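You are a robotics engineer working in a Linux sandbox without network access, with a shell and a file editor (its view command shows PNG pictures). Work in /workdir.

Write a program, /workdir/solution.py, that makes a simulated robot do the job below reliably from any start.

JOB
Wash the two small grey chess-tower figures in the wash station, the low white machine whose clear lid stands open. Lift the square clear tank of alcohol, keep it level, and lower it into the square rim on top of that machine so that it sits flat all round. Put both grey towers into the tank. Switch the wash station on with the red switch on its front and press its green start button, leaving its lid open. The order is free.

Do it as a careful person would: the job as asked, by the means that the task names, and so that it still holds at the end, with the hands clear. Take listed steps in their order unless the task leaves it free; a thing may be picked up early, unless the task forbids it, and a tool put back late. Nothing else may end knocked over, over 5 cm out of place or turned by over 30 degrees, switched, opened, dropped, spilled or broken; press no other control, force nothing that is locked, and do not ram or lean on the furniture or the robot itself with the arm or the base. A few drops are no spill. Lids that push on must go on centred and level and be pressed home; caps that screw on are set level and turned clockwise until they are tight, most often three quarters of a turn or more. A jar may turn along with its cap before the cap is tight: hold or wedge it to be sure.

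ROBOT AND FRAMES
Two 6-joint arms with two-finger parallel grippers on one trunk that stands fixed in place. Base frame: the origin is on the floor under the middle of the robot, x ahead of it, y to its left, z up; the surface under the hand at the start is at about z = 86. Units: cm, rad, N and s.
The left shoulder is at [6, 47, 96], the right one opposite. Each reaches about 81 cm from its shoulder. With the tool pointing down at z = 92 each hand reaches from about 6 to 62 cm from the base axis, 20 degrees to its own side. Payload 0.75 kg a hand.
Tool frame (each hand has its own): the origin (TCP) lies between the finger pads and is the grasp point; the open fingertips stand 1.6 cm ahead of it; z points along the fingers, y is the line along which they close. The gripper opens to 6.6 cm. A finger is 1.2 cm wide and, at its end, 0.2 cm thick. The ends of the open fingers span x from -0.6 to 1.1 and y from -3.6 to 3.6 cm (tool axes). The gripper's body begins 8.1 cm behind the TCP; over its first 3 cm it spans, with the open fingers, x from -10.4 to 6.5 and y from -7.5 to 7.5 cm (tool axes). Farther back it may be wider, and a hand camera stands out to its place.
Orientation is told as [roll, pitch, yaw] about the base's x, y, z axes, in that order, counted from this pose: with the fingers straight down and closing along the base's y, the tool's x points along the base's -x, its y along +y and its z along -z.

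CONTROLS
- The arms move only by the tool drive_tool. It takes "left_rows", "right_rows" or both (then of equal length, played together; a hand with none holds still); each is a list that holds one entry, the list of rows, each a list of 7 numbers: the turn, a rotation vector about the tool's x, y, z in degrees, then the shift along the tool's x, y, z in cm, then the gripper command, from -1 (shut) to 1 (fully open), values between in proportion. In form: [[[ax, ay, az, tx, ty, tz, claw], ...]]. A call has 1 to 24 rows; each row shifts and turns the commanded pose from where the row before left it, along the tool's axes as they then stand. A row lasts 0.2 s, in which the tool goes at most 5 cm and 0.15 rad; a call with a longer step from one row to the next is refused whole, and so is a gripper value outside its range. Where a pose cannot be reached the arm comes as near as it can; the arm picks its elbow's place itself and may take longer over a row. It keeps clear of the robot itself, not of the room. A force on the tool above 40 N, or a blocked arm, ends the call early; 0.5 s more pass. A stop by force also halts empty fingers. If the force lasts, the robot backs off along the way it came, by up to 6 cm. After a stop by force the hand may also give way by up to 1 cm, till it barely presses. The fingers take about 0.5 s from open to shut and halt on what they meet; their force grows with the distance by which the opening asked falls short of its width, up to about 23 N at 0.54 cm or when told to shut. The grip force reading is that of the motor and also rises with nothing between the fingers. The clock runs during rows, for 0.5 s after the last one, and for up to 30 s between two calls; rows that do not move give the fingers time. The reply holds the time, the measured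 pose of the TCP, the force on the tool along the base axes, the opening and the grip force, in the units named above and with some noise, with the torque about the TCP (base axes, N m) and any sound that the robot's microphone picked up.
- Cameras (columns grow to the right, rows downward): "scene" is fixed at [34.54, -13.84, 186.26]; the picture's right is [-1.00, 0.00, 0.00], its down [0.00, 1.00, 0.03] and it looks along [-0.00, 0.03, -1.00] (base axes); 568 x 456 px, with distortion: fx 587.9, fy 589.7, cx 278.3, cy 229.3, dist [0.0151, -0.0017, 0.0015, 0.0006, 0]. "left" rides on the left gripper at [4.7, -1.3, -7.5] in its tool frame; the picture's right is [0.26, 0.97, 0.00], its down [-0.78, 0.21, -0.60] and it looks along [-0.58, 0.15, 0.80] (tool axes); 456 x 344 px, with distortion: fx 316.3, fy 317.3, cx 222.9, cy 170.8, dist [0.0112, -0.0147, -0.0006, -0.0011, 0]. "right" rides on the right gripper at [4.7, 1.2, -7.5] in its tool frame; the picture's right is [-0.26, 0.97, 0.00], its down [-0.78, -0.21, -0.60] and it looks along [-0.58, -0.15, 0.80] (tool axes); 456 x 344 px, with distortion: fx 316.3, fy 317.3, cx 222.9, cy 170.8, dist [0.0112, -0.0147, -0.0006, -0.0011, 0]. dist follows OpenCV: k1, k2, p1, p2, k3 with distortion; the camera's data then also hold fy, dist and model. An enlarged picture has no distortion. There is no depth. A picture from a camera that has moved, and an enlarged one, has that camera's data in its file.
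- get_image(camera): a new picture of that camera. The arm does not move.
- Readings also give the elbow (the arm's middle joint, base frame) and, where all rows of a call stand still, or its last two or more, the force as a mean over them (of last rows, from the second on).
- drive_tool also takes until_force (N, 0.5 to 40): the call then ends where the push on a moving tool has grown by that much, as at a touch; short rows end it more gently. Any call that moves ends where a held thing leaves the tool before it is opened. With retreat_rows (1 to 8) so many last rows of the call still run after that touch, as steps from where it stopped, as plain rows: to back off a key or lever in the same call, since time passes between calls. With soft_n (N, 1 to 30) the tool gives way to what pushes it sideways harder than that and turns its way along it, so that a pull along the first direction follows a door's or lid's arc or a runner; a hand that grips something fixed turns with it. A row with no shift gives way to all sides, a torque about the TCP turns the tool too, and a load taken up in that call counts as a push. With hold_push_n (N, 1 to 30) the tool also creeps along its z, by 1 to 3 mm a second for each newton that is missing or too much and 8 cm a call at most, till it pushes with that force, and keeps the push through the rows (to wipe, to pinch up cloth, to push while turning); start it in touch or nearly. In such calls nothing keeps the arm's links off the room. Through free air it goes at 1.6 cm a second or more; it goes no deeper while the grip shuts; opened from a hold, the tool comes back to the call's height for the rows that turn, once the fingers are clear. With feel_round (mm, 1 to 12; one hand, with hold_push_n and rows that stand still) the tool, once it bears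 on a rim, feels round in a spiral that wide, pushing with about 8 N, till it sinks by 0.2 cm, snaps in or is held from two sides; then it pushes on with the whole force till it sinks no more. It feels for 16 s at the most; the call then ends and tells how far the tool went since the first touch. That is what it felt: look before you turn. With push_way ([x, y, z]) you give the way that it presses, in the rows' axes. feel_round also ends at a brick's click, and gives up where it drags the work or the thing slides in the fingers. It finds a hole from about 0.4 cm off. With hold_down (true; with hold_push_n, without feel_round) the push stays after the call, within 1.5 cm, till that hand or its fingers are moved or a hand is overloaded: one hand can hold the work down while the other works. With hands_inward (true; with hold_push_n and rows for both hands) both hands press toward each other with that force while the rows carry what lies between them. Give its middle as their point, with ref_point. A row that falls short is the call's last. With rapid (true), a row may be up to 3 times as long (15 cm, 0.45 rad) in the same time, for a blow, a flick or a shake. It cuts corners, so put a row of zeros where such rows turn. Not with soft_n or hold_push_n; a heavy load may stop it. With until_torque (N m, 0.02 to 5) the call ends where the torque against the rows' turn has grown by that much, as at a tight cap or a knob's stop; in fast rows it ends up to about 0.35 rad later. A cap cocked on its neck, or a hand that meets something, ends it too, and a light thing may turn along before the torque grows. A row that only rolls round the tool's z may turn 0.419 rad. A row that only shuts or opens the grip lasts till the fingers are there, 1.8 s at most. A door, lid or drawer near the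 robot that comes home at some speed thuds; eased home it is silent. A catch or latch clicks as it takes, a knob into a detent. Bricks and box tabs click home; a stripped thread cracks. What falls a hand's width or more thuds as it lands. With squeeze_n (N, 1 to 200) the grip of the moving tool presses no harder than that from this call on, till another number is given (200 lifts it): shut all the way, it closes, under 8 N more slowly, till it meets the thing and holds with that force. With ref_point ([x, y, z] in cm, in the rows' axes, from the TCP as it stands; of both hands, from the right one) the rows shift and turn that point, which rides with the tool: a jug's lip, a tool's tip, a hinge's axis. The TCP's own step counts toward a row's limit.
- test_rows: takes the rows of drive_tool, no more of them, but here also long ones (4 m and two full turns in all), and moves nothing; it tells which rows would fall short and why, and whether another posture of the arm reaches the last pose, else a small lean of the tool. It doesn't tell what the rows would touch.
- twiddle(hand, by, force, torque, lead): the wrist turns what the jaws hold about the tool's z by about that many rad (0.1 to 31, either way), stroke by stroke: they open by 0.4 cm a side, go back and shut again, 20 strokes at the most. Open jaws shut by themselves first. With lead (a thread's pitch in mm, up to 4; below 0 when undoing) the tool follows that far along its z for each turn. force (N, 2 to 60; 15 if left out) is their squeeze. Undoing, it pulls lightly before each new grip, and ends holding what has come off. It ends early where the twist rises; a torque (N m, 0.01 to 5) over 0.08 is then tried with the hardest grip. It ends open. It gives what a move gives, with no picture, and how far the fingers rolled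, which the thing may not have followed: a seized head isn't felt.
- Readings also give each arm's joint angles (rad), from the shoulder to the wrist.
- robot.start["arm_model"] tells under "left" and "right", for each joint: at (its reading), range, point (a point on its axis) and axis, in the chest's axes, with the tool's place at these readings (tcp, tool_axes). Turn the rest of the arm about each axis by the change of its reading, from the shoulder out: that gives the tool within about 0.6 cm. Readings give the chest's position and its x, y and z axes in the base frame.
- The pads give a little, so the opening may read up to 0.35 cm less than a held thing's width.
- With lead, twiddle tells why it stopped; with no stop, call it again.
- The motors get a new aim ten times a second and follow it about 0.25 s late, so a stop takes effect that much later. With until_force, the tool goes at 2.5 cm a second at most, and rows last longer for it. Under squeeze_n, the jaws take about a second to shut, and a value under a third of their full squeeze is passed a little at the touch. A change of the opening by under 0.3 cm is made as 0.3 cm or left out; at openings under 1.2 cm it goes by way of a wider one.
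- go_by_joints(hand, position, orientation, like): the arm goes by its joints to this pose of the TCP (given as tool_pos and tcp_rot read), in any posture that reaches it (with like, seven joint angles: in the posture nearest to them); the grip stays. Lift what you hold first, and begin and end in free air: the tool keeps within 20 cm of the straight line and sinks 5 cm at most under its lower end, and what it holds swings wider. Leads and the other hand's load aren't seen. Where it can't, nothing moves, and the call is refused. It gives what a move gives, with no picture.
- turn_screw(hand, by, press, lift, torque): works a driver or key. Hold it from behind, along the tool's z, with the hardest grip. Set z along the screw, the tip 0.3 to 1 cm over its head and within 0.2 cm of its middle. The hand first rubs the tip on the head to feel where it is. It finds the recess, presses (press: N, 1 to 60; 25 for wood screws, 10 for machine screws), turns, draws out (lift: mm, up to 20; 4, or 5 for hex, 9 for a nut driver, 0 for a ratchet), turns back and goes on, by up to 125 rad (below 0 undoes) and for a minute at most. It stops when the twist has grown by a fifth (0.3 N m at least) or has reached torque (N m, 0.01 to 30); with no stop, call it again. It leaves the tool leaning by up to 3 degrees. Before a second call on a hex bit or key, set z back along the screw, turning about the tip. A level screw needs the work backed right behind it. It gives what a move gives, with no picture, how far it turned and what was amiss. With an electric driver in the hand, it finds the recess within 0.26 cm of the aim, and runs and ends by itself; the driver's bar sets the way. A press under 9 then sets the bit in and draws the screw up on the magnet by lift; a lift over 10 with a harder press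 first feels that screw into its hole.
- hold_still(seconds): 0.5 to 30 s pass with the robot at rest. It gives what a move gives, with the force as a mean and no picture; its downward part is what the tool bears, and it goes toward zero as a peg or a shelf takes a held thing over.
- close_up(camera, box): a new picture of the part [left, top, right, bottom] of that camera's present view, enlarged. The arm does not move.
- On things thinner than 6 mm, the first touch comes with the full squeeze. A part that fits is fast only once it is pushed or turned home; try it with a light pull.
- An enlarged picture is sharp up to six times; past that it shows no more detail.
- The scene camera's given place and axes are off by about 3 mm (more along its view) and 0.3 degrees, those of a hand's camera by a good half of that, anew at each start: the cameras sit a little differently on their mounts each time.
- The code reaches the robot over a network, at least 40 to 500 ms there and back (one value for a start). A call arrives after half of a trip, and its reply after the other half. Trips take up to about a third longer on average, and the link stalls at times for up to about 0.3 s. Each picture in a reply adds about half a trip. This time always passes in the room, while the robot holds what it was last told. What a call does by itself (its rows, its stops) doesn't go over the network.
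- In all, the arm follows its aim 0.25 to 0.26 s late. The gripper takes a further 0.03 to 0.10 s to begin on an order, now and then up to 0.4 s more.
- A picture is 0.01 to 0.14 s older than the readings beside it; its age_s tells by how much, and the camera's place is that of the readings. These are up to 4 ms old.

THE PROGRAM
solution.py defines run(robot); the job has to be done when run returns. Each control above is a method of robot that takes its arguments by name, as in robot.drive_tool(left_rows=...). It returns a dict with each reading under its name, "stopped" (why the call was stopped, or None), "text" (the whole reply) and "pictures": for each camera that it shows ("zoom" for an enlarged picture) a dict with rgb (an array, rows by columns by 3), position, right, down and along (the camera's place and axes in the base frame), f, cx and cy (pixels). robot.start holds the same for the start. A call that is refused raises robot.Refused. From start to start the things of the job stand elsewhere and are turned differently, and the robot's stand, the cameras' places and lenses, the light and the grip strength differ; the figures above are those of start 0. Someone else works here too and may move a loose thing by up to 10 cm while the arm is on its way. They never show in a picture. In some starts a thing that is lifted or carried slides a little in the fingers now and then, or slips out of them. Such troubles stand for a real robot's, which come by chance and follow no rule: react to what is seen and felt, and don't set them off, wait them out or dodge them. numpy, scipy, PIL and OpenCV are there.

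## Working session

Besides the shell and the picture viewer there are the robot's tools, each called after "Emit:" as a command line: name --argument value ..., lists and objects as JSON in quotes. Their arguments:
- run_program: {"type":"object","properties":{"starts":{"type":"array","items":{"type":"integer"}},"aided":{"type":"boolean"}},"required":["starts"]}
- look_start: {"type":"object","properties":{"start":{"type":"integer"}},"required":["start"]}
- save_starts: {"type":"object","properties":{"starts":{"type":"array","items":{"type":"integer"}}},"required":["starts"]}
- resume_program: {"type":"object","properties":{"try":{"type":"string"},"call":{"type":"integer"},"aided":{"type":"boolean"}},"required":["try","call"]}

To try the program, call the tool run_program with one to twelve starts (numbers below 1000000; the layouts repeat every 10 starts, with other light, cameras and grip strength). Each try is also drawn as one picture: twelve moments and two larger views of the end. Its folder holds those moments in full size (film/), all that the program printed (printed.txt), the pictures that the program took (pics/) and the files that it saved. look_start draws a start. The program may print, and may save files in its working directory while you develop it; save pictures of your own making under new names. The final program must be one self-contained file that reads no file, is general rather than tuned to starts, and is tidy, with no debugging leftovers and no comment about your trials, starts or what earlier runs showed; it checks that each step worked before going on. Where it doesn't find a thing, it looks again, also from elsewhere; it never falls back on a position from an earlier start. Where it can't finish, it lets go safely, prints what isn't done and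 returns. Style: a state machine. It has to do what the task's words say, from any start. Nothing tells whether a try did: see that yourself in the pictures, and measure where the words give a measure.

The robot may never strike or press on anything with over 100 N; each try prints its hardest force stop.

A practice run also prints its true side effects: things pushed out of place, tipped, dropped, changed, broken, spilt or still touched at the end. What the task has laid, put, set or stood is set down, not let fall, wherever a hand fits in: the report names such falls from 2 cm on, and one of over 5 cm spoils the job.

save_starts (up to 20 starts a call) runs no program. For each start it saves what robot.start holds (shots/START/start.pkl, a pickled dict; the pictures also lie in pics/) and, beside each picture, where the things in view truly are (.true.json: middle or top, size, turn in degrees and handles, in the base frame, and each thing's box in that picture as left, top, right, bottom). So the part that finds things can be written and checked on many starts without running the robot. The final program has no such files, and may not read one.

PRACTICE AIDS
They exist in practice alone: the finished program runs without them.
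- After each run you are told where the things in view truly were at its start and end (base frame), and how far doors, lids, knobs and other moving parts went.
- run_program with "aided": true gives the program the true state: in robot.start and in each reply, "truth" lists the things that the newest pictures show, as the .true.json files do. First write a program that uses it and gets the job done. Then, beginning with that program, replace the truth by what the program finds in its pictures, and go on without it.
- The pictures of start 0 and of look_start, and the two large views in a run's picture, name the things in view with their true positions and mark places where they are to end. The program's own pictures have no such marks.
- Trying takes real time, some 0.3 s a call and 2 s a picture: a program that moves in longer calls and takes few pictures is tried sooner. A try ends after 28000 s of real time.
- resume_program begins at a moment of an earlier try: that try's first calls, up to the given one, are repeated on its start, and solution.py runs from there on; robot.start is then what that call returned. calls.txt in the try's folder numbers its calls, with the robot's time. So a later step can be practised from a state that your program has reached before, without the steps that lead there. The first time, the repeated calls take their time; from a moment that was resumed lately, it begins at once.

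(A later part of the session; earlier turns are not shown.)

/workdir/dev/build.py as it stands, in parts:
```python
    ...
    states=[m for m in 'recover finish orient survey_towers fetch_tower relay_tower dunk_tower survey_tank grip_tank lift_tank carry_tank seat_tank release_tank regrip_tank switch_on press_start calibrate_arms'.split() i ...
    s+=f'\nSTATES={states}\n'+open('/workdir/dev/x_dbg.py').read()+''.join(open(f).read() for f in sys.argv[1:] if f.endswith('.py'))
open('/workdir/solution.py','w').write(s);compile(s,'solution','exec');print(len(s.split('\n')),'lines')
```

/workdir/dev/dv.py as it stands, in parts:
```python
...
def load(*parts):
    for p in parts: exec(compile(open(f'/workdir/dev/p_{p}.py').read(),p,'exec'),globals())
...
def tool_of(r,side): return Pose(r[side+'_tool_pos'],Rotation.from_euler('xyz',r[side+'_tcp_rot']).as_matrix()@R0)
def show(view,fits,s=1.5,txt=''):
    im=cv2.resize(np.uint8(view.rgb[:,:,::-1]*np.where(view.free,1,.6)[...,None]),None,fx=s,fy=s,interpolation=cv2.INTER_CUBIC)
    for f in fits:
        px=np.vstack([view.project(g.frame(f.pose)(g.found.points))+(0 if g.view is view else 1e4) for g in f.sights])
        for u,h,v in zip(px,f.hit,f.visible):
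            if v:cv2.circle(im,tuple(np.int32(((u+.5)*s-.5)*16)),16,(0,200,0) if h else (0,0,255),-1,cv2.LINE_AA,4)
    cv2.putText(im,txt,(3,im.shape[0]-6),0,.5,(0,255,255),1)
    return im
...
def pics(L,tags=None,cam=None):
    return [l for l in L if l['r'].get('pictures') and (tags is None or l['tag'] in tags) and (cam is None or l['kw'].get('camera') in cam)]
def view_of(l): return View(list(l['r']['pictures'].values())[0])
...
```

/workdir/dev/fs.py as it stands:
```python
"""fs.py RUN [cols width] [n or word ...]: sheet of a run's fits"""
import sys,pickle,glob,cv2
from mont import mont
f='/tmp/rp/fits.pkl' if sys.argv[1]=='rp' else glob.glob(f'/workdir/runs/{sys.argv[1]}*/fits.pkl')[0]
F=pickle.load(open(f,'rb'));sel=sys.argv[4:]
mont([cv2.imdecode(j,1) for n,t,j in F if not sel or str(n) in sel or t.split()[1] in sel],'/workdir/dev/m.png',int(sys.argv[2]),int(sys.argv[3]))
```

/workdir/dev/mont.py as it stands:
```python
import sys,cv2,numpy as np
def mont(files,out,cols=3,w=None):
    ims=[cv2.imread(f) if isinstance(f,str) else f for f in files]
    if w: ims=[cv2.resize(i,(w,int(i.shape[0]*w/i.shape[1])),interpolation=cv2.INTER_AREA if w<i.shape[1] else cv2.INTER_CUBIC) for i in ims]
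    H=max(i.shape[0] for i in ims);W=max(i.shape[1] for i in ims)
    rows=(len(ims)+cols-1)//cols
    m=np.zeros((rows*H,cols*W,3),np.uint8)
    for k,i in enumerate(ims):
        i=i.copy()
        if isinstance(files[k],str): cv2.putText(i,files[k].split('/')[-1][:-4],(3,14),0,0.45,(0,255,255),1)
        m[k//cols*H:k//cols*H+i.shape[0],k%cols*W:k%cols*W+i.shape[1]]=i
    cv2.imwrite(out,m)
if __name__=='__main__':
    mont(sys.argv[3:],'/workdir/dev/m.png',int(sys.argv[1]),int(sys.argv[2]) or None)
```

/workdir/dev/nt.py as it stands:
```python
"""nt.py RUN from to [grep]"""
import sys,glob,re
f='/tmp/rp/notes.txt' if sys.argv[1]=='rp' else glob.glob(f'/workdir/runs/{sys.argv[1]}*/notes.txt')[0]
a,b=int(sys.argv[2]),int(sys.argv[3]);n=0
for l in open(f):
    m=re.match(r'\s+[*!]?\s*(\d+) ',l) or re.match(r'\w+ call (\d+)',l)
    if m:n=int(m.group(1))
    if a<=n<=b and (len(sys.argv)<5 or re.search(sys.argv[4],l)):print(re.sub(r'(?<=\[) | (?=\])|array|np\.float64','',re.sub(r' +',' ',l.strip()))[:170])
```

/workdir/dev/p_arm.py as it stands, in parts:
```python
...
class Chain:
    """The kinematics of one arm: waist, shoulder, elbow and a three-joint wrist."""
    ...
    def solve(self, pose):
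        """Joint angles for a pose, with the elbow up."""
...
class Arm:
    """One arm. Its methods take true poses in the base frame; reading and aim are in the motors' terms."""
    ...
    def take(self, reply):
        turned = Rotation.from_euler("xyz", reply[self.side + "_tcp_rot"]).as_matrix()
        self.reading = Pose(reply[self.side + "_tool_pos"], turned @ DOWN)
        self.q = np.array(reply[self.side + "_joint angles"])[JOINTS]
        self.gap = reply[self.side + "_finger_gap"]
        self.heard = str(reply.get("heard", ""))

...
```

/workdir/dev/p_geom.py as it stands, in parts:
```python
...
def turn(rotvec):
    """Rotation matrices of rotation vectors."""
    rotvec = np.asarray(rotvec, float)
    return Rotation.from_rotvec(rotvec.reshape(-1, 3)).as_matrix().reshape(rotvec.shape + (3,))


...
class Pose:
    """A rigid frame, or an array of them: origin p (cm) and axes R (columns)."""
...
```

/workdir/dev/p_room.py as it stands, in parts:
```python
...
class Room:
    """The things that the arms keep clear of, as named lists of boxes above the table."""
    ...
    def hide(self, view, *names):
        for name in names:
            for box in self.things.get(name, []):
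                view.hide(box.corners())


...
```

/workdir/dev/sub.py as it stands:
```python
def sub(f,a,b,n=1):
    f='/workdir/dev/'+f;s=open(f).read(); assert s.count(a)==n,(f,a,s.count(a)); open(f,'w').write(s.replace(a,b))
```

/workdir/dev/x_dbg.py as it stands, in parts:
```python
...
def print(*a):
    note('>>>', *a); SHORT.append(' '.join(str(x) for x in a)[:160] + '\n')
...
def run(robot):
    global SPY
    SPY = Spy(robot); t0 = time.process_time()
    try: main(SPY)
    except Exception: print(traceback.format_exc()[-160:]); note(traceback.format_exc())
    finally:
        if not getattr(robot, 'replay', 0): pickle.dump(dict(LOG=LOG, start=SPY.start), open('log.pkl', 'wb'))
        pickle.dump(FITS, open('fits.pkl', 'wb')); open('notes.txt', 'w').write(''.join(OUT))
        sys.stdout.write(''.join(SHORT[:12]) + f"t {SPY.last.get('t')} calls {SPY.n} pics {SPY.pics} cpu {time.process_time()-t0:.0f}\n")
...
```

```bash
cd /workdir/dev; python nt.py 013 150 300 | grep -v "spots\|fit_station 0.9./216\|travel at \[\(19\|20\)" | awk 'NR<14 || /switch_on call/ {f=f||/switch_on call/; print; next} f' ; python fs.py 013 4 456 34 72 58 103 121 124 126 112 151 152 153
```

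```text
150 r reach True at [51.45 -14.28 103.99] miss [-0.1 -0.04 0.05] lag [-0.1 -0.2 -1.7] F [-21.1, -15.8, -19.7] gap 0.41 slack 8 clear 3.9
seat_tank call 150 t 351.1
* 151 wash tank ([46.5, -7.3, 99.5], 14, -89.0, None)
* 151 sticky tower figure ([42.1, -4.3, 98.7], 14, 0, None)
* 151 washed tower figure ([42.1, -7.9, 98.7], 14, 0, None)
151 fit_station 0.45/99 at [51.71 -8.27 91.93] moved [0.5 -0.18 -0.06] [-0.5 0.3 0.3]
* 152 wash tank ([46.6, -7.3, 99.6], 14, -89.0, None)
* 152 sticky tower figure ([42.1, -4.2, 98.7], 14, 0, None)
* 152 washed tower figure ([42.1, -7.8, 98.7], 14, 0, None)
152 fit_station 0.44/99 at [51.29 -8.12 92.05] moved [0.08 -0.03 0.06] [-0.2 -0. 0.1]
>>> seat_tank: the tank is not seen over the rim
recover call 152 t 351.1
152 r reach True at [51.45 -14.28 103.99] miss [0. 0. 0.03] lag [-0.1 -0.2 -1.7] F [-21.1, -15.8, -19.7] gap 0.41 slack 8 clear 3.9
switch_on call 232 t 557.1
233 r travel at [30.14 -9.05 98.38] lag [0.2 -0.8 -0.2] F [-4.5, -12.6, -1.1] gap 6.61 slack 19 clear 6.6
* 234 wash tank ([46.8, -32.0, 94.1], 45, -180.0, None)
* 234 sticky tower figure ([50.3, -28.5, 91.1], 49, 0, None)
* 234 washed tower figure ([46.9, -28.6, 91.1], 47, 0, None)
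234 fit_panel 0.84/148 at [51.5 -8.3 92.43] moved [0.29 -0.2 0.44] [0.6 -2.1 0.3]
drift right [0.21 0.85 0.75] [-0.3 -1.5 1.4]
slid -0.049999999999988276
letters 0.0
235 r travel at [33.46 -2.03 94.55] lag [0.2 -0.5 -0.] F [-5.3, -16.9, -2.2] gap 6.61 slack 12 clear 5.4
236 r reach True at [33.5 -1.62 94.53] miss [-0.22 0.06 0.07] lag [0.4 -0.5 -0.1] F [-5.0, -18.1, -1.8] gap 6.61 slack 11 clear 5.4
237 fit_panel 0.79/89 at [51.33 -8.29 92.38] moved [0.12 -0.19 0.4] [-0.4 -1.2 -0.9]
241 r reach True at [38.85 -1.54 89.76] miss [-0.04 -0.05 0.21] lag [0.4 0.2 -0.] F [1.9, 5.3, 2.6] gap 6.61 slack 10 clear -0.5
242 r push True at [38.63 -2.24 88.91] lag [0.2 -0.1 -0.9] F [5.3, 13.3, -0.3] gap 6.61 slack 11 clear -0.4
243 r push True at [38.57 -2.64 88.37] lag [0.2 -0.1 -1.4] F [8.0, 20.4, -2.0] gap 6.61 slack 11 clear -0.4
244 r push True at [38.45 -3.05 88.38] lag [0. -0. -1.4] F [6.2, 20.5, -4.5] gap 6.61 slack 12 clear -0.4
245 r push True at [38.42 -3.35 88.35] lag [0. 0.1 -1.5] F [7.3, 19.0, -2.7] gap 6.61 slack 12 clear -0.3
246 r push True at [38.41 -3.84 88.35] lag [0. 0.1 -1.5] F [6.8, 19.5, -2.9] gap 6.61 slack 12 clear -0.4
247 r push True at [38.41 -4.26 88.37] lag [0.1 0.1 -1.4] F [6.9, 19.1, -3.5] gap 6.61 slack 13 clear -0.3
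248 r reach True at [38.35 -3.59 89.2] miss [0.44 0.6 0.78] lag [-0.4 -0.5 -2.2] F [-8.0, -15.4, -8.1] gap 6.55 slack 12 clear -0.4
249 r push True at [34.61 -3.15 94.8] lag [0.3 -0.2 -2.1] F [0.7, -0.9, -8.4] gap 6.61 slack 12 clear 4.8
250 r travel at [30.13 -7.97 97.4] lag [0.2 0.2 -1.2] F [3.9, 15.2, -0.8] gap 6.61 slack 18 clear 6.7
* 251 wash station tank seat (None, None, -91.0, None)
* 251 wash station power switch ([39.6, 0.6, 89.1], None, 0, -0.0)
* 251 wash station start button ([39.9, -15.7, 89.1], None, 0, -0.0)
* 251 wash station ([51.1, -7.9, 89.6], 0, -91.0, None)
* 251 wash station lid ([68.9, -8.1, 102.9], None, 0, 92.0)
251 fit_panel 0.82/137 at [51.33 -7.99 92.27] moved [0.11 0.11 0.28] [0.5 -1.4 0.2]
drift right [0.16 0.85 0.81] [-0.5 -1. 1.4]
slid -0.049999999999988276
letters 0.0
>>> switch_on: the switch is not at ON
recover call 251 t 587.2
switch_on call 252 t 592.5
253 r travel at [30.1 -8.73 98.62] lag [0.2 -0.5 0.] F [-4.7, -12.5, -0.9] gap 6.61 slack 19 clear 6.8
254 fit_panel 0.84/148 at [51.27 -8.04 92.07] moved [0.06 0.05 0.08] [0.3 -0.5 0.1]
drift right [0.15 0.86 0.86] [-0.6 -0.8 1.4]
slid 0.050000000000013145
letters 0.0
255 r travel at [33.47 -1.76 94.6] lag [0.2 -0.2 -0.] F [-5.3, -15.5, -1.8] gap 6.61 slack 12 clear 5.4
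255 r reach True at [33.47 -1.76 94.6] miss [-0.2 0.2 0.01] lag [0.2 -0.2 -0.] F [-5.3, -15.5, -1.8] gap 6.61 slack 12 clear 5.4
256 fit_panel 0.77/92 at [51.31 -8.14 92.45] moved [0.1 -0.04 0.47] [-0.4 -1.4 -1.]
258 r reach True at [38.88 -1.31 89.97] miss [-0.07 -0.12 0.03] lag [-0. -0.3 -0.1] F [-8.4, -16.6, 1.9] gap 6.61 slack 10 clear -0.5
259 r push True at [38.99 -1.5 89.66] lag [0.1 -0. -0.4] F [4.6, 10.6, 2.5] gap 6.61 slack 10 clear -0.3
260 r push True at [39.03 -1.93 89.04] lag [0.2 0. -1.] F [4.0, 13.8, -0.3] gap 6.61 slack 11 clear -0.4
261 r push True at [38.89 -2.45 88.39] lag [0. -0.1 -1.7] F [7.2, 19.3, -3.7] gap 6.61 slack 11 clear -0.7
262 r push True at [38.88 -2.79 88.37] lag [0.1 0. -1.7] F [8.0, 19.8, -3.5] gap 6.61 slack 11 clear -0.7
263 r push True at [38.82 -3.28 88.39] lag [0. -0. -1.7] F [8.0, 20.2, -3.6] gap 6.61 slack 12 clear -0.7
264 r push True at [38.82 -3.65 88.36] lag [0. 0.1 -1.7] F [7.2, 19.3, -4.2] gap 6.61 slack 12 clear -0.7
265 r push True at [38.74 -4.11 88.41] lag [-0. 0. -1.7] F [8.8, 21.3, -5.8] gap 6.61 slack 13 clear -0.6
266 r reach True at [38.83 -3.3 89.76] miss [-0.05 0.47 0.25] lag [0. -0.4 -1.9] F [0.0, -3.9, -7.1] gap 6.61 slack 12 clear -0.5
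267 r push True at [34.44 -2.68 95.09] lag [0.2 -0. -1.9] F [4.2, 6.7, -6.4] gap 6.61 slack 12 clear 5.0
268 r travel at [29.92 -8.02 97.27] lag [0. 0.2 -1.3] F [4.9, 15.6, -0.7] gap 6.61 slack 19 clear 6.8
* 269 wash station power switch ([39.6, -0.8, 89.1], None, 0, 1.4)
269 fit_panel 0.82/135 at [51.23 -8.07 92.16] moved [0.02 0.03 0.17] [0.1 -1. 0.]
drift right [0.14 0.87 0.88] [-0.6 -0.6 1.5]
slid 1.3000000000000078
letters 1.3499999999999952
press_start call 269 t 619.9
270 r travel at [31.77 -15.77 93.88] lag [-0. 0.1 -0.8] F [4.4, 14.5, -2.5] gap 6.61 slack 25 clear 5.8
271 r reach True at [31.84 -15.91 94.64] miss [-0.03 0. 0.02] lag [-0. 0.1 -0.8] F [4.2, 14.0, -2.7] gap 6.61 slack 25 clear 6.7
272 fit_panel 0.89/84 at [51.57 -8.06 91.92] moved [0.36 0.03 -0.07] [0. 0.1 -0.4]
273 r set_fingers at [31.86 -15.96 94.66] lag [0. 0.1 -0.8] F [3.3, 11.7, -1.7] gap 0.0 slack 25 clear 6.6
275 r reach True at [37.44 -15.83 89.82] miss [-0.06 0.02 0.06] lag [0.1 -0.4 -0.] F [-4.9, -12.6, 1.9] gap 0.0 slack 24 clear -0.2
276 r push True at [37.68 -15.66 89.83] lag [-0. -0.2 -0.] F [-7.8, -11.0, 1.4] gap 0.0 slack 23 clear -0.4
277 r push True at [38.04 -15.81 89.85] lag [-0.1 -0.3 0.] F [-7.8, -10.0, 2.1] gap 0.0 slack 23 clear -0.7
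278 r push True at [38.37 -15.9 89.84] lag [-0.1 -0.4 0.] F [-7.9, -9.4, 1.1] gap 0.0 slack 23 clear -0.9
! 279 press_start 637.3 None ['heard: click']
279 r push True at [38.6 -15.75 89.95] lag [-0.3 -0.3 0.1] F [-10.9, -9.7, 2.3] gap 0.0 slack 23 clear -0.7
280 r reach True at [37.77 -15.61 89.54] miss [-0.39 -0.2 0.34] lag [0.1 -0.1 -0.2] F [5.6, 6.5, -1.6] gap 0.0 slack 23 clear -0.4
281 r push True at [33.57 -15.41 94.4] lag [0.2 0.1 -0.9] F [7.2, 12.3, -4.1] gap 0.0 slack 24 clear 5.1
282 r travel at [30.01 -8.75 98.39] lag [0.1 -0.6 -0.2] F [-2.9, -13.3, -2.1] gap 6.55 slack 19 clear 6.8
283 fit_panel 0.84/147 at [51.24 -8.05 92.01] moved [0.03 0.05 0.02] [0.1 -0.2 0.2]
drift right [0.14 0.86 0.9] [-0.6 -0.6 1.4]
slid 1.3000000000000078
letters 1.149999999999996
finish call 283 t 642.1
>>> Not done: the tank does not sit in the rim.
```

View /workdir/dev/m.png

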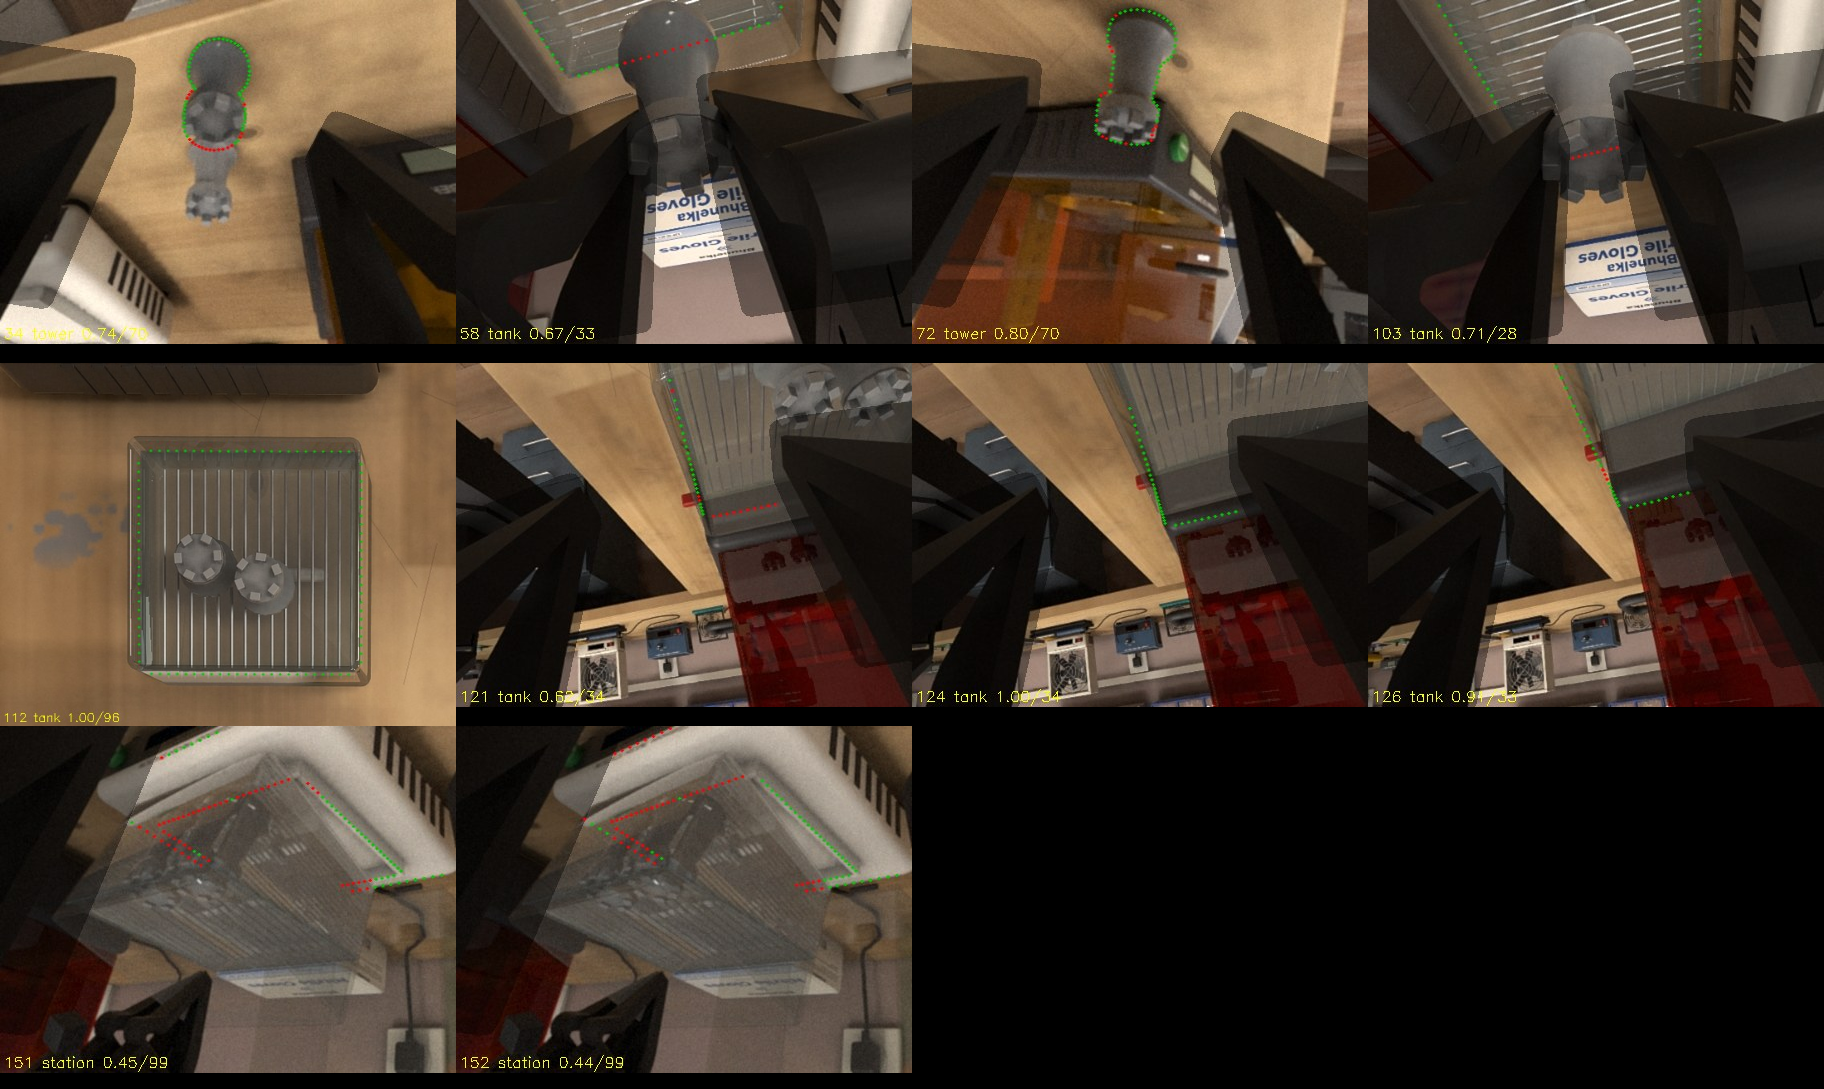

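```bash
cd /workdir/dev; cat > d4.py <<'E'
from dv import *
def series(run,side):
    d=pickle.load(open(glob.glob(f'/workdir/runs/{run}*/log.pkl')[0],'rb'));ch=Chain(d['start'],side);aim=tool_of(d['start'],side);out=[];q0=ch.solve(aim);c0=q0
    for l in d['LOG']:
        if l['call']!='drive_tool' or side+'_rows' not in l['kw']:continue
        cs=[c0]
        for r in l['kw'][side+'_rows'][0]:aim=aim@Pose(r[3:6],turn(np.radians(r[:3])));cs.append(ch.solve(aim))
        T=tool_of(l['r'],side)
        if l['r']['stopped'] or 'out of reach' in l['r']['text']:aim=T;c0=q0=ch.solve(T);continue
        q=ch.solve(T);c=cs[-1];mono=np.abs(np.diff(cs,axis=0).sum(0))>.9*np.abs(np.diff(cs,axis=0)).sum(0)
        out.append((l['n'],l['tag'],c-q,q-q0,c-c0,mono,q,l['r'][side+'_finger_gap'],np.linalg.norm((T.p-ch.shoulder)[:2])));q0,c0=q,c
    return out
if __name__=='__main__':
  for run,side in(('013','right'),('013','left'),('011','right'),('008','right'),('007_start6','right')):
    o=series(run,side);lag,dq,dc,mono=[np.array([x[k] for x in o]) for k in(2,3,4,5)];free=np.array([not .2<x[7]<.6 and x[1] not in('slide','press','recover') for x in o])
    print(run,side,len(o))
    for j in range(6):
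        up=free&mono[:,j]&(dq[:,j]>.012);dn=free&mono[:,j]&(dq[:,j]<-.012);f=lambda m:np.percentile(lag[m,j]*1e3,(10,50,90)).round() if m.any() else ''
        print('  j',j,'up',up.sum(),f(up),'down',dn.sum(),f(dn))
E
python d4.py; cat > d5.py <<'E'
from dv import *
ims=[]
for run in('011','008'):
  d=pickle.load(open(glob.glob(f'/workdir/runs/{run}*/log.pkl')[0],'rb'))
  class R:start=d['start']
  a=Arm(R,'right',Room())
  for l in pics(d['LOG'],('dunk','tankhover'),('scene',)):
    if l['call']=='close_up' or l['tag']=='tankhover':
        v=view_of(l);a.take(l['last']);a.hide(v);im=show(v,[],1,str(l['n']))
        if l['call']!='close_up':im=im[0:230,100:390]
        ims.append(im)
mont(ims,'m.png',3,400)
E
python d5.py
```

```text
Traceback (most recent call last):
  File "/workdir/dev/d4.py", line 1, in <module>
    from dv import *
  File "/workdir/dev/dv.py", line 6, in <module>
    import os;load(*[p for p in 'head geom edge station arm room scene tank panel plan'.split() if os.path.exists(f'/workdir/dev/p_{p}.py')])
              ~~~~^^^^^^^^^^^^^^^^^^^^^^^^^^^^^^^^^^^^^^^^^^^^^^^^^^^^^^^^^^^^^^^^^^^^^^^^^^^^^^^^^^^^^^^^^^^^^^^^^^^^^^^^^^^^^^^^^^^^^^^^^^^
  File "/workdir/dev/dv.py", line 5, in load
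    for p in parts: exec(compile(open(f'/workdir/dev/p_{p}.py').read(),p,'exec'),globals())
                    ~~~~^^^^^^^^^^^^^^^^^^^^^^^^^^^^^^^^^^^^^^^^^^^^^^^^^^^^^^^^^^^^^^^^^^^
  File "head", line 5, in <module>
    for p in parts: exec(compile(open(f'/workdir/dev/p_{p}.py').read(),p,'exec'),globals())
    ^^^^^^^^^^^^^^^^^^^^^^^^^^^^^^^
  File "scipy/linalg/_cythonized_array_utils.pyx", line 11, in init scipy.linalg._cythonized_array_utils
  File "/workdir/dev/nt.py", line 3, in <module>
    f='/tmp/rp/notes.txt' if sys.argv[1]=='rp' else glob.glob(f'/workdir/runs/{sys.argv[1]}*/notes.txt')[0]
                             ~~~~~~~~^^^
IndexError: list index out of range
Traceback (most recent call last):
  File "/workdir/dev/d5.py", line 1, in <module>
    from dv import *
  File "/workdir/dev/dv.py", line 6, in <module>
    import os;load(*[p for p in 'head geom edge station arm room scene tank panel plan'.split() if os.path.exists(f'/workdir/dev/p_{p}.py')])
              ~~~~^^^^^^^^^^^^^^^^^^^^^^^^^^^^^^^^^^^^^^^^^^^^^^^^^^^^^^^^^^^^^^^^^^^^^^^^^^^^^^^^^^^^^^^^^^^^^^^^^^^^^^^^^^^^^^^^^^^^^^^^^^^
  File "/workdir/dev/dv.py", line 5, in load
    for p in parts: exec(compile(open(f'/workdir/dev/p_{p}.py').read(),p,'exec'),globals())
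                    ~~~~^^^^^^^^^^^^^^^^^^^^^^^^^^^^^^^^^^^^^^^^^^^^^^^^^^^^^^^^^^^^^^^^^^^
  File "head", line 5, in <module>
    for p in parts: exec(compile(open(f'/workdir/dev/p_{p}.py').read(),p,'exec'),globals())
    ^^^^^^^^^^^^^^^^^^^^^^^^^^^^^^^
  File "scipy/linalg/_cythonized_array_utils.pyx", line 11, in init scipy.linalg._cythonized_array_utils
  File "/workdir/dev/nt.py", line 3, in <module>
    f='/tmp/rp/notes.txt' if sys.argv[1]=='rp' else glob.glob(f'/workdir/runs/{sys.argv[1]}*/notes.txt')[0]
                             ~~~~~~~~^^^
IndexError: list index out of range
```

```bash
cd /workdir/dev; mv nt.py nts.py; rm -rf __pycache__; python d4.py 2>&1 | tail -40; python d5.py 2>&1 | tail -3
```

```text
Traceback (most recent call last):
  File "/workdir/dev/d4.py", line 15, in <module>
    o=series(run,side);lag,dq,dc,mono=[np.array([x[k] for x in o]) for k in(2,3,4,5)];free=np.array([not .2<x[7]<.6 and x[1] not in('slide','press','recover') for x in o])
  File "/workdir/dev/d4.py", line 3, in series
    d=pickle.load(open(glob.glob(f'/workdir/runs/{run}*/log.pkl')[0],'rb'));ch=Chain(d['start'],side);aim=tool_of(d['start'],side);out=[];q0=ch.solve(aim);c0=q0
                       ~~~~~~~~~~~~~~~~~~~~~~~~~~~~~~~~~~~~~~~~~~^^^
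IndexError: list index out of range
```

```bash
cd /workdir/dev; ls ../runs/013*/ ../runs/012*/ | head -40; du -sh ../runs/013* ../runs/012*; ls -la ../runs/01[12]*/log.pkl; ls ../runs/013*/pics | head -5; head -c 1500 ../runs/013*/calls.txt
```

```text
../runs/012_start0/:
calls.txt
film
film.png
fits.pkl
notes.txt
pics
printed.txt
solution.py

../runs/013_start0/:
calls.txt
film
film.png
fits.pkl
notes.txt
pics
printed.txt
solution.py
29M	../runs/013_start0
18M	../runs/012_start0
-rw-r--r-- 1 agent agent 63605338 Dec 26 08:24 ../runs/011_start9/log.pkl
000_left.json
000_left.png
000_right.json
000_right.png
000_scene.json
1 3.2 s drive_tool
2 5.6 s drive_tool
3 6.0 s get_image
4 8.1 s get_image
5 10.1 s close_up
6 11.5 s close_up
7 12.4 s close_up
8 13.4 s close_up
9 18.6 s close_up
10 26.5 s drive_tool
11 26.9 s get_image
12 30.4 s drive_tool
13 33.5 s drive_tool
14 33.9 s get_image
15 37.6 s drive_tool
16 38.0 s get_image
17 39.1 s close_up
18 40.4 s close_up
19 41.4 s close_up
20 42.3 s close_up
21 46.6 s close_up
22 58.0 s drive_tool
23 59.1 s drive_tool
24 59.5 s get_image
25 65.0 s drive_tool
26 65.4 s get_image
27 66.6 s close_up
28 67.9 s close_up
29 68.7 s close_up
30 69.5 s close_up
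31 74.8 s close_up
32 84.0 s drive_tool
33 85.2 s drive_tool
34 85.6 s get_image
35 88.3 s drive_tool
36 89.4 s drive_tool
37 91.0 s drive_tool
38 93.2 s drive_tool
39 97.6 s drive_tool
40 99.7 s drive_tool
41 101.0 s drive_tool
42 102.7 s drive_tool
43 104.8 s drive_tool
44 108.9 s drive_tool
45 109.3 s get_image
46 110.4 s close_up
47 111.6 s close_up
48 112.5 s close_up
49 113.4 s close_up
50 117.3 s close_up
51 127.8 s drive_tool
52 128.3 s get_image
53 130.8 s drive_tool
54 132.6 s drive_tool
55 134.7 s drive_tool
56 139.7 s drive_tool
57 141.1 s drive_tool
58 141.4 s get_image
59 143.2 s drive_tool
60 147.1 s drive_tool
61 148.7 s drive_tool
62 150.4 s drive_tool
63 153.2 s drive_tool
64 157.9 s drive_tool
65 158.3 s get_image
66 159.5 s close_up
67 160.6 s close_up
68 161.4 s close_up
69 166.5 s close_up
70 176.4 s drive_tool
71 177.5 s drive_tool
72 177.9 s get_image
73 180.4 s drive_tool
74 181.7
```

```bash
cd /workdir/dev; python - <<'E'
from sub import sub
sub('x_dbg.py',"if not getattr(robot, 'replay', 0):","if type(robot).__name__ != 'R':")
sub('d4.py',"('013','right'),('013','left'),","")
E
python d4.py 2>&1 | tail -40; python d5.py 2>&1 | tail -3; ls ../runs/013*/pics | tail -8; cat ../runs/013*/pics/$(ls ../runs/013*/pics | grep right.json | tail -1) | tr -d ' \n' | head -c 900
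```

```text
011 right 92
  j 0 up 12 [ 2.  6. 12.] down 20 [-6.  1.  3.]
  j 1 up 22 [ 0.  7. 12.] down 16 [-28. -21.   3.]
  j 2 up 23 [-3.  5. 14.] down 22 [-17. -10.   3.]
  j 3 up 14 [-10.   2.  15.] down 20 [-14.  -3.  13.]
  j 4 up 17 [ 5. 12. 17.] down 23 [-13.  -4.   5.]
  j 5 up 20 [-5.  1. 12.] down 19 [-10.  -3.   6.]
008 right 91
  j 0 up 13 [-5.  3.  4.] down 17 [-4. -2.  0.]
  j 1 up 23 [ 5. 12. 47.] down 18 [-35. -22.   5.]
  j 2 up 20 [-2.  3. 22.] down 25 [-13.  -9.  -2.]
  j 3 up 8 [ 8. 16. 20.] down 12 [-9.  9. 20.]
  j 4 up 15 [-2.  6. 14.] down 28 [-9. -3.  1.]
  j 5 up 16 [-9. -1. 11.] down 14 [-11.  -8.  -2.]
Traceback (most recent call last):
  File "/workdir/dev/d4.py", line 15, in <module>
    o=series(run,side);lag,dq,dc,mono=[np.array([x[k] for x in o]) for k in(2,3,4,5)];free=np.array([not .2<x[7]<.6 and x[1] not in('slide','press','recover') for x in o])
  File "/workdir/dev/d4.py", line 5, in series
    if l['call']!='drive_tool' or side+'_rows' not in l['kw']:continue
       ~^^^^^^^^
KeyError: 'call'
293_right.json
293_right.png
307_right.json
307_right.png
310_right.json
310_right.png
321_right.json
321_right.png
{"position":[21.22,-8.55,100.0],"right":[0.1683,0.96,0.2239],"down":[0.1774,-0.2529,0.9511],"along":[0.9696,-0.1204,-0.2129],"f":316.3,"cx":222.9,"cy":170.8,"fy":317.3,"dist":[0.0112,-0.0147,-0.0006,-0.0011,0],"model":"radial","age_s":0.074}
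```

View /workdir/dev/m.png

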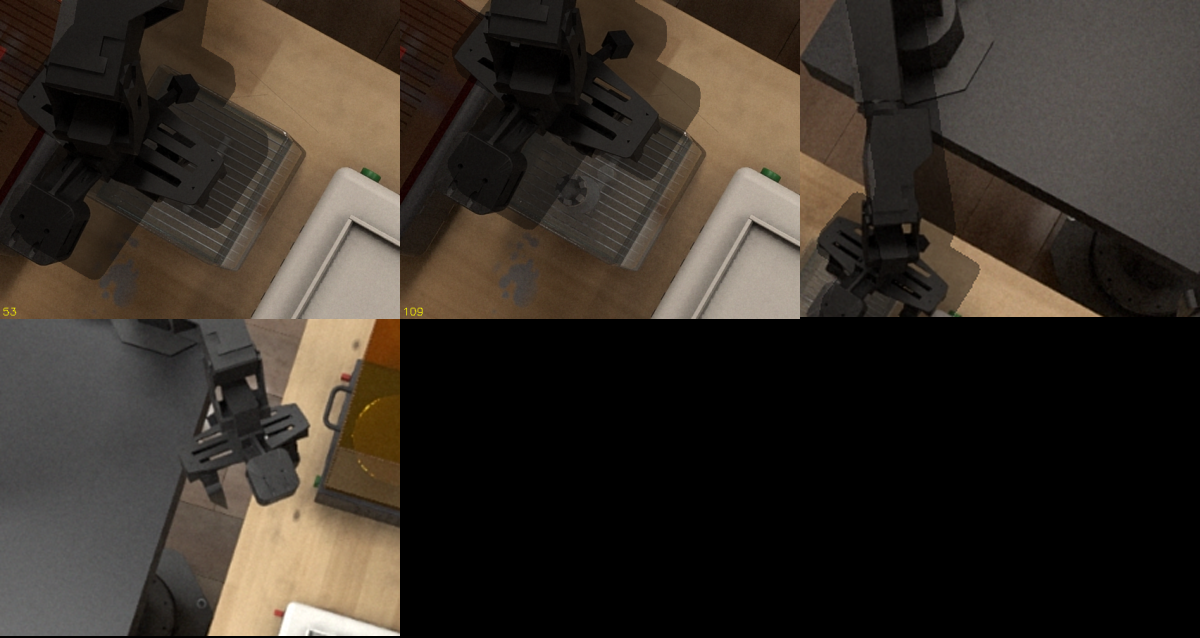

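```bash
cd /workdir/dev; python nts.py 013 153 231 "wash tank|call|>>>|grip \[|fit_tank|!|set_fing" | cut -c1-130; python nts.py 013 218 229 " r "
```

```text
158 r set_fingers at [40.46 -36.5 94.52] lag [-0.1 -0.1 0.] F [-9.6, -5.5, -1.7] gap 2.78 slack 17 clear -4.3
survey_tank call 162 t 386.1
* 163 wash tank ([46.8, -31.4, 91.0], 0, 179.0, None)
164 fit_tank 0.95/96 at [46.94 -31.1 85.98] moved [0.34 -0.03 -0.01] [0. 0. -0.9]
grip_tank call 166 t 391.3
grip [-6.35 0. 6.5] [-0. -0.5 -0.87] seat yaw 89.72149776362325
169 fit_tank 0.69/35 at [46.28 -33.47 86.42] moved [-0.67 -2.38 0.44] [-0.1 0.1 -0.1]
172 fit_tank 1.00/33 at [46.46 -36.74 87.06] moved [0.18 -3.28 0.64] [-0.2 0.4 0.2]
174 fit_tank 0.96/28 at [46.42 -36.52 87.03] moved [-0.09 0.2 -0.03] [-0. 0.2 0.6]
179 r set_fingers at [40.09 -36.53 93.44] lag [0.2 -0. 0.4] F [-8.8, -5.8, 1.0] gap 0.29 slack 18 clear -1.9
lift_tank call 179 t 415.4
carry_tank call 182 t 424.3
seat_tank call 185 t 435.2
* 186 wash tank ([46.6, -7.3, 99.7], 16, -90.0, None)
* 187 wash tank ([46.7, -7.3, 99.8], 16, -90.0, None)
>>> seat_tank: the tank is not seen over the rim
recover call 187 t 435.2
193 r set_fingers at [40.33 -36.94 94.03] lag [0. -0.3 -0.] F [-8.6, -5.2, -1.3] gap 2.78 slack 18 clear -4.8
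survey_tank call 197 t 470.3
* 198 wash tank ([46.8, -32.0, 91.0], 0, 178.0, None)
199 fit_tank 0.82/96 at [46.85 -31.93 85.98] moved [0.24 -0.86 -0.01] [0. 0. -1.7]
grip_tank call 201 t 475.7
grip [-6.35 0. 6.5] [-0. -0.5 -0.87] seat yaw 89.72759993815124
204 fit_tank 0.69/35 at [46.17 -34.32 86.42] moved [-0.67 -2.38 0.44] [-0.1 0. 0.2]
207 fit_tank 1.00/33 at [46.4 -36.96 86.92] moved [0.22 -2.66 0.5] [-0.2 0.4 0.8]
209 fit_tank 0.93/29 at [46.38 -36.82 86.9] moved [-0.07 0.12 -0.02] [-0. 0.2 1.1]
214 r set_fingers at [40.08 -36.72 93.49] lag [0.1 -0.1 0.3] F [-11.6, -6.7, 0.8] gap 0.32 slack 18 clear -2.0
lift_tank call 214 t 499.9
carry_tank call 217 t 508.8
seat_tank call 221 t 521.0
* 222 wash tank ([46.9, -7.4, 99.6], 20, -89.0, None)
>>> seat_tank: the tank is not seen over the rim
recover call 223 t 521.0
! 226 recover 535.4 stopped in row 12 (right hand): the force on the tool passed its limit at 40 N (the readings are from after th
! 227 recover 541.2 stopped in row 24 (right hand): the force on the tool passed its limit at 41 N (the readings are from after th
228 r set_fingers at [40.29 -33.17 98.2] lag [0. 0. 0.] F [-0.9, 0.6, 0.2] gap 2.81 slack 17 clear -0.2
221 r reach True at [51.08 -14.37 104.16] miss [-0. -0.05 -0.08] lag [-0. -0.4 -0.3] F [-15.4, -12.1, -5.1] gap 0.41 slack 8 clear 4.0
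223 r reach True at [51.08 -14.37 104.16] miss [0. -0. -0.06] lag [-0. -0.4 -0.3] F [-15.4, -12.1, -5.1] gap 0.41 slack 8 clear 4.0
226 r reach False at [39.93 -34.8 100.86] miss [0.15 -1.92 -5.37] lag [0. 0. 0.] F [-9.6, -1.0, -3.6] gap 0.61 slack 18 clear -0.9
227 r push False at [40.28 -33.18 98.19] lag [0. 0. 0.] F [1.6, 3.0, 4.4] gap 0.41 slack 17 clear -0.2
228 r set_fingers at [40.29 -33.17 98.2] lag [0. 0. 0.] F [-0.9, 0.6, 0.2] gap 2.81 slack 17 clear -0.2
229 r push True at [39.21 -29.76 105.3] lag [-0. -0.2 0.] F [-10.9, -9.2, -7.5] gap 2.81 slack 12 clear 4.5
```

```bash
cd /workdir/dev; python fs.py 013 3 600 234 237 269 272 283 256; ls ../runs/013*/pics | grep right.png | tail -9 | tr '\n' ' '
```

```text
242_right.png 270_right.png 273_right.png 288_right.png 291_right.png 293_right.png 307_right.png 310_right.png 321_right.png 
```

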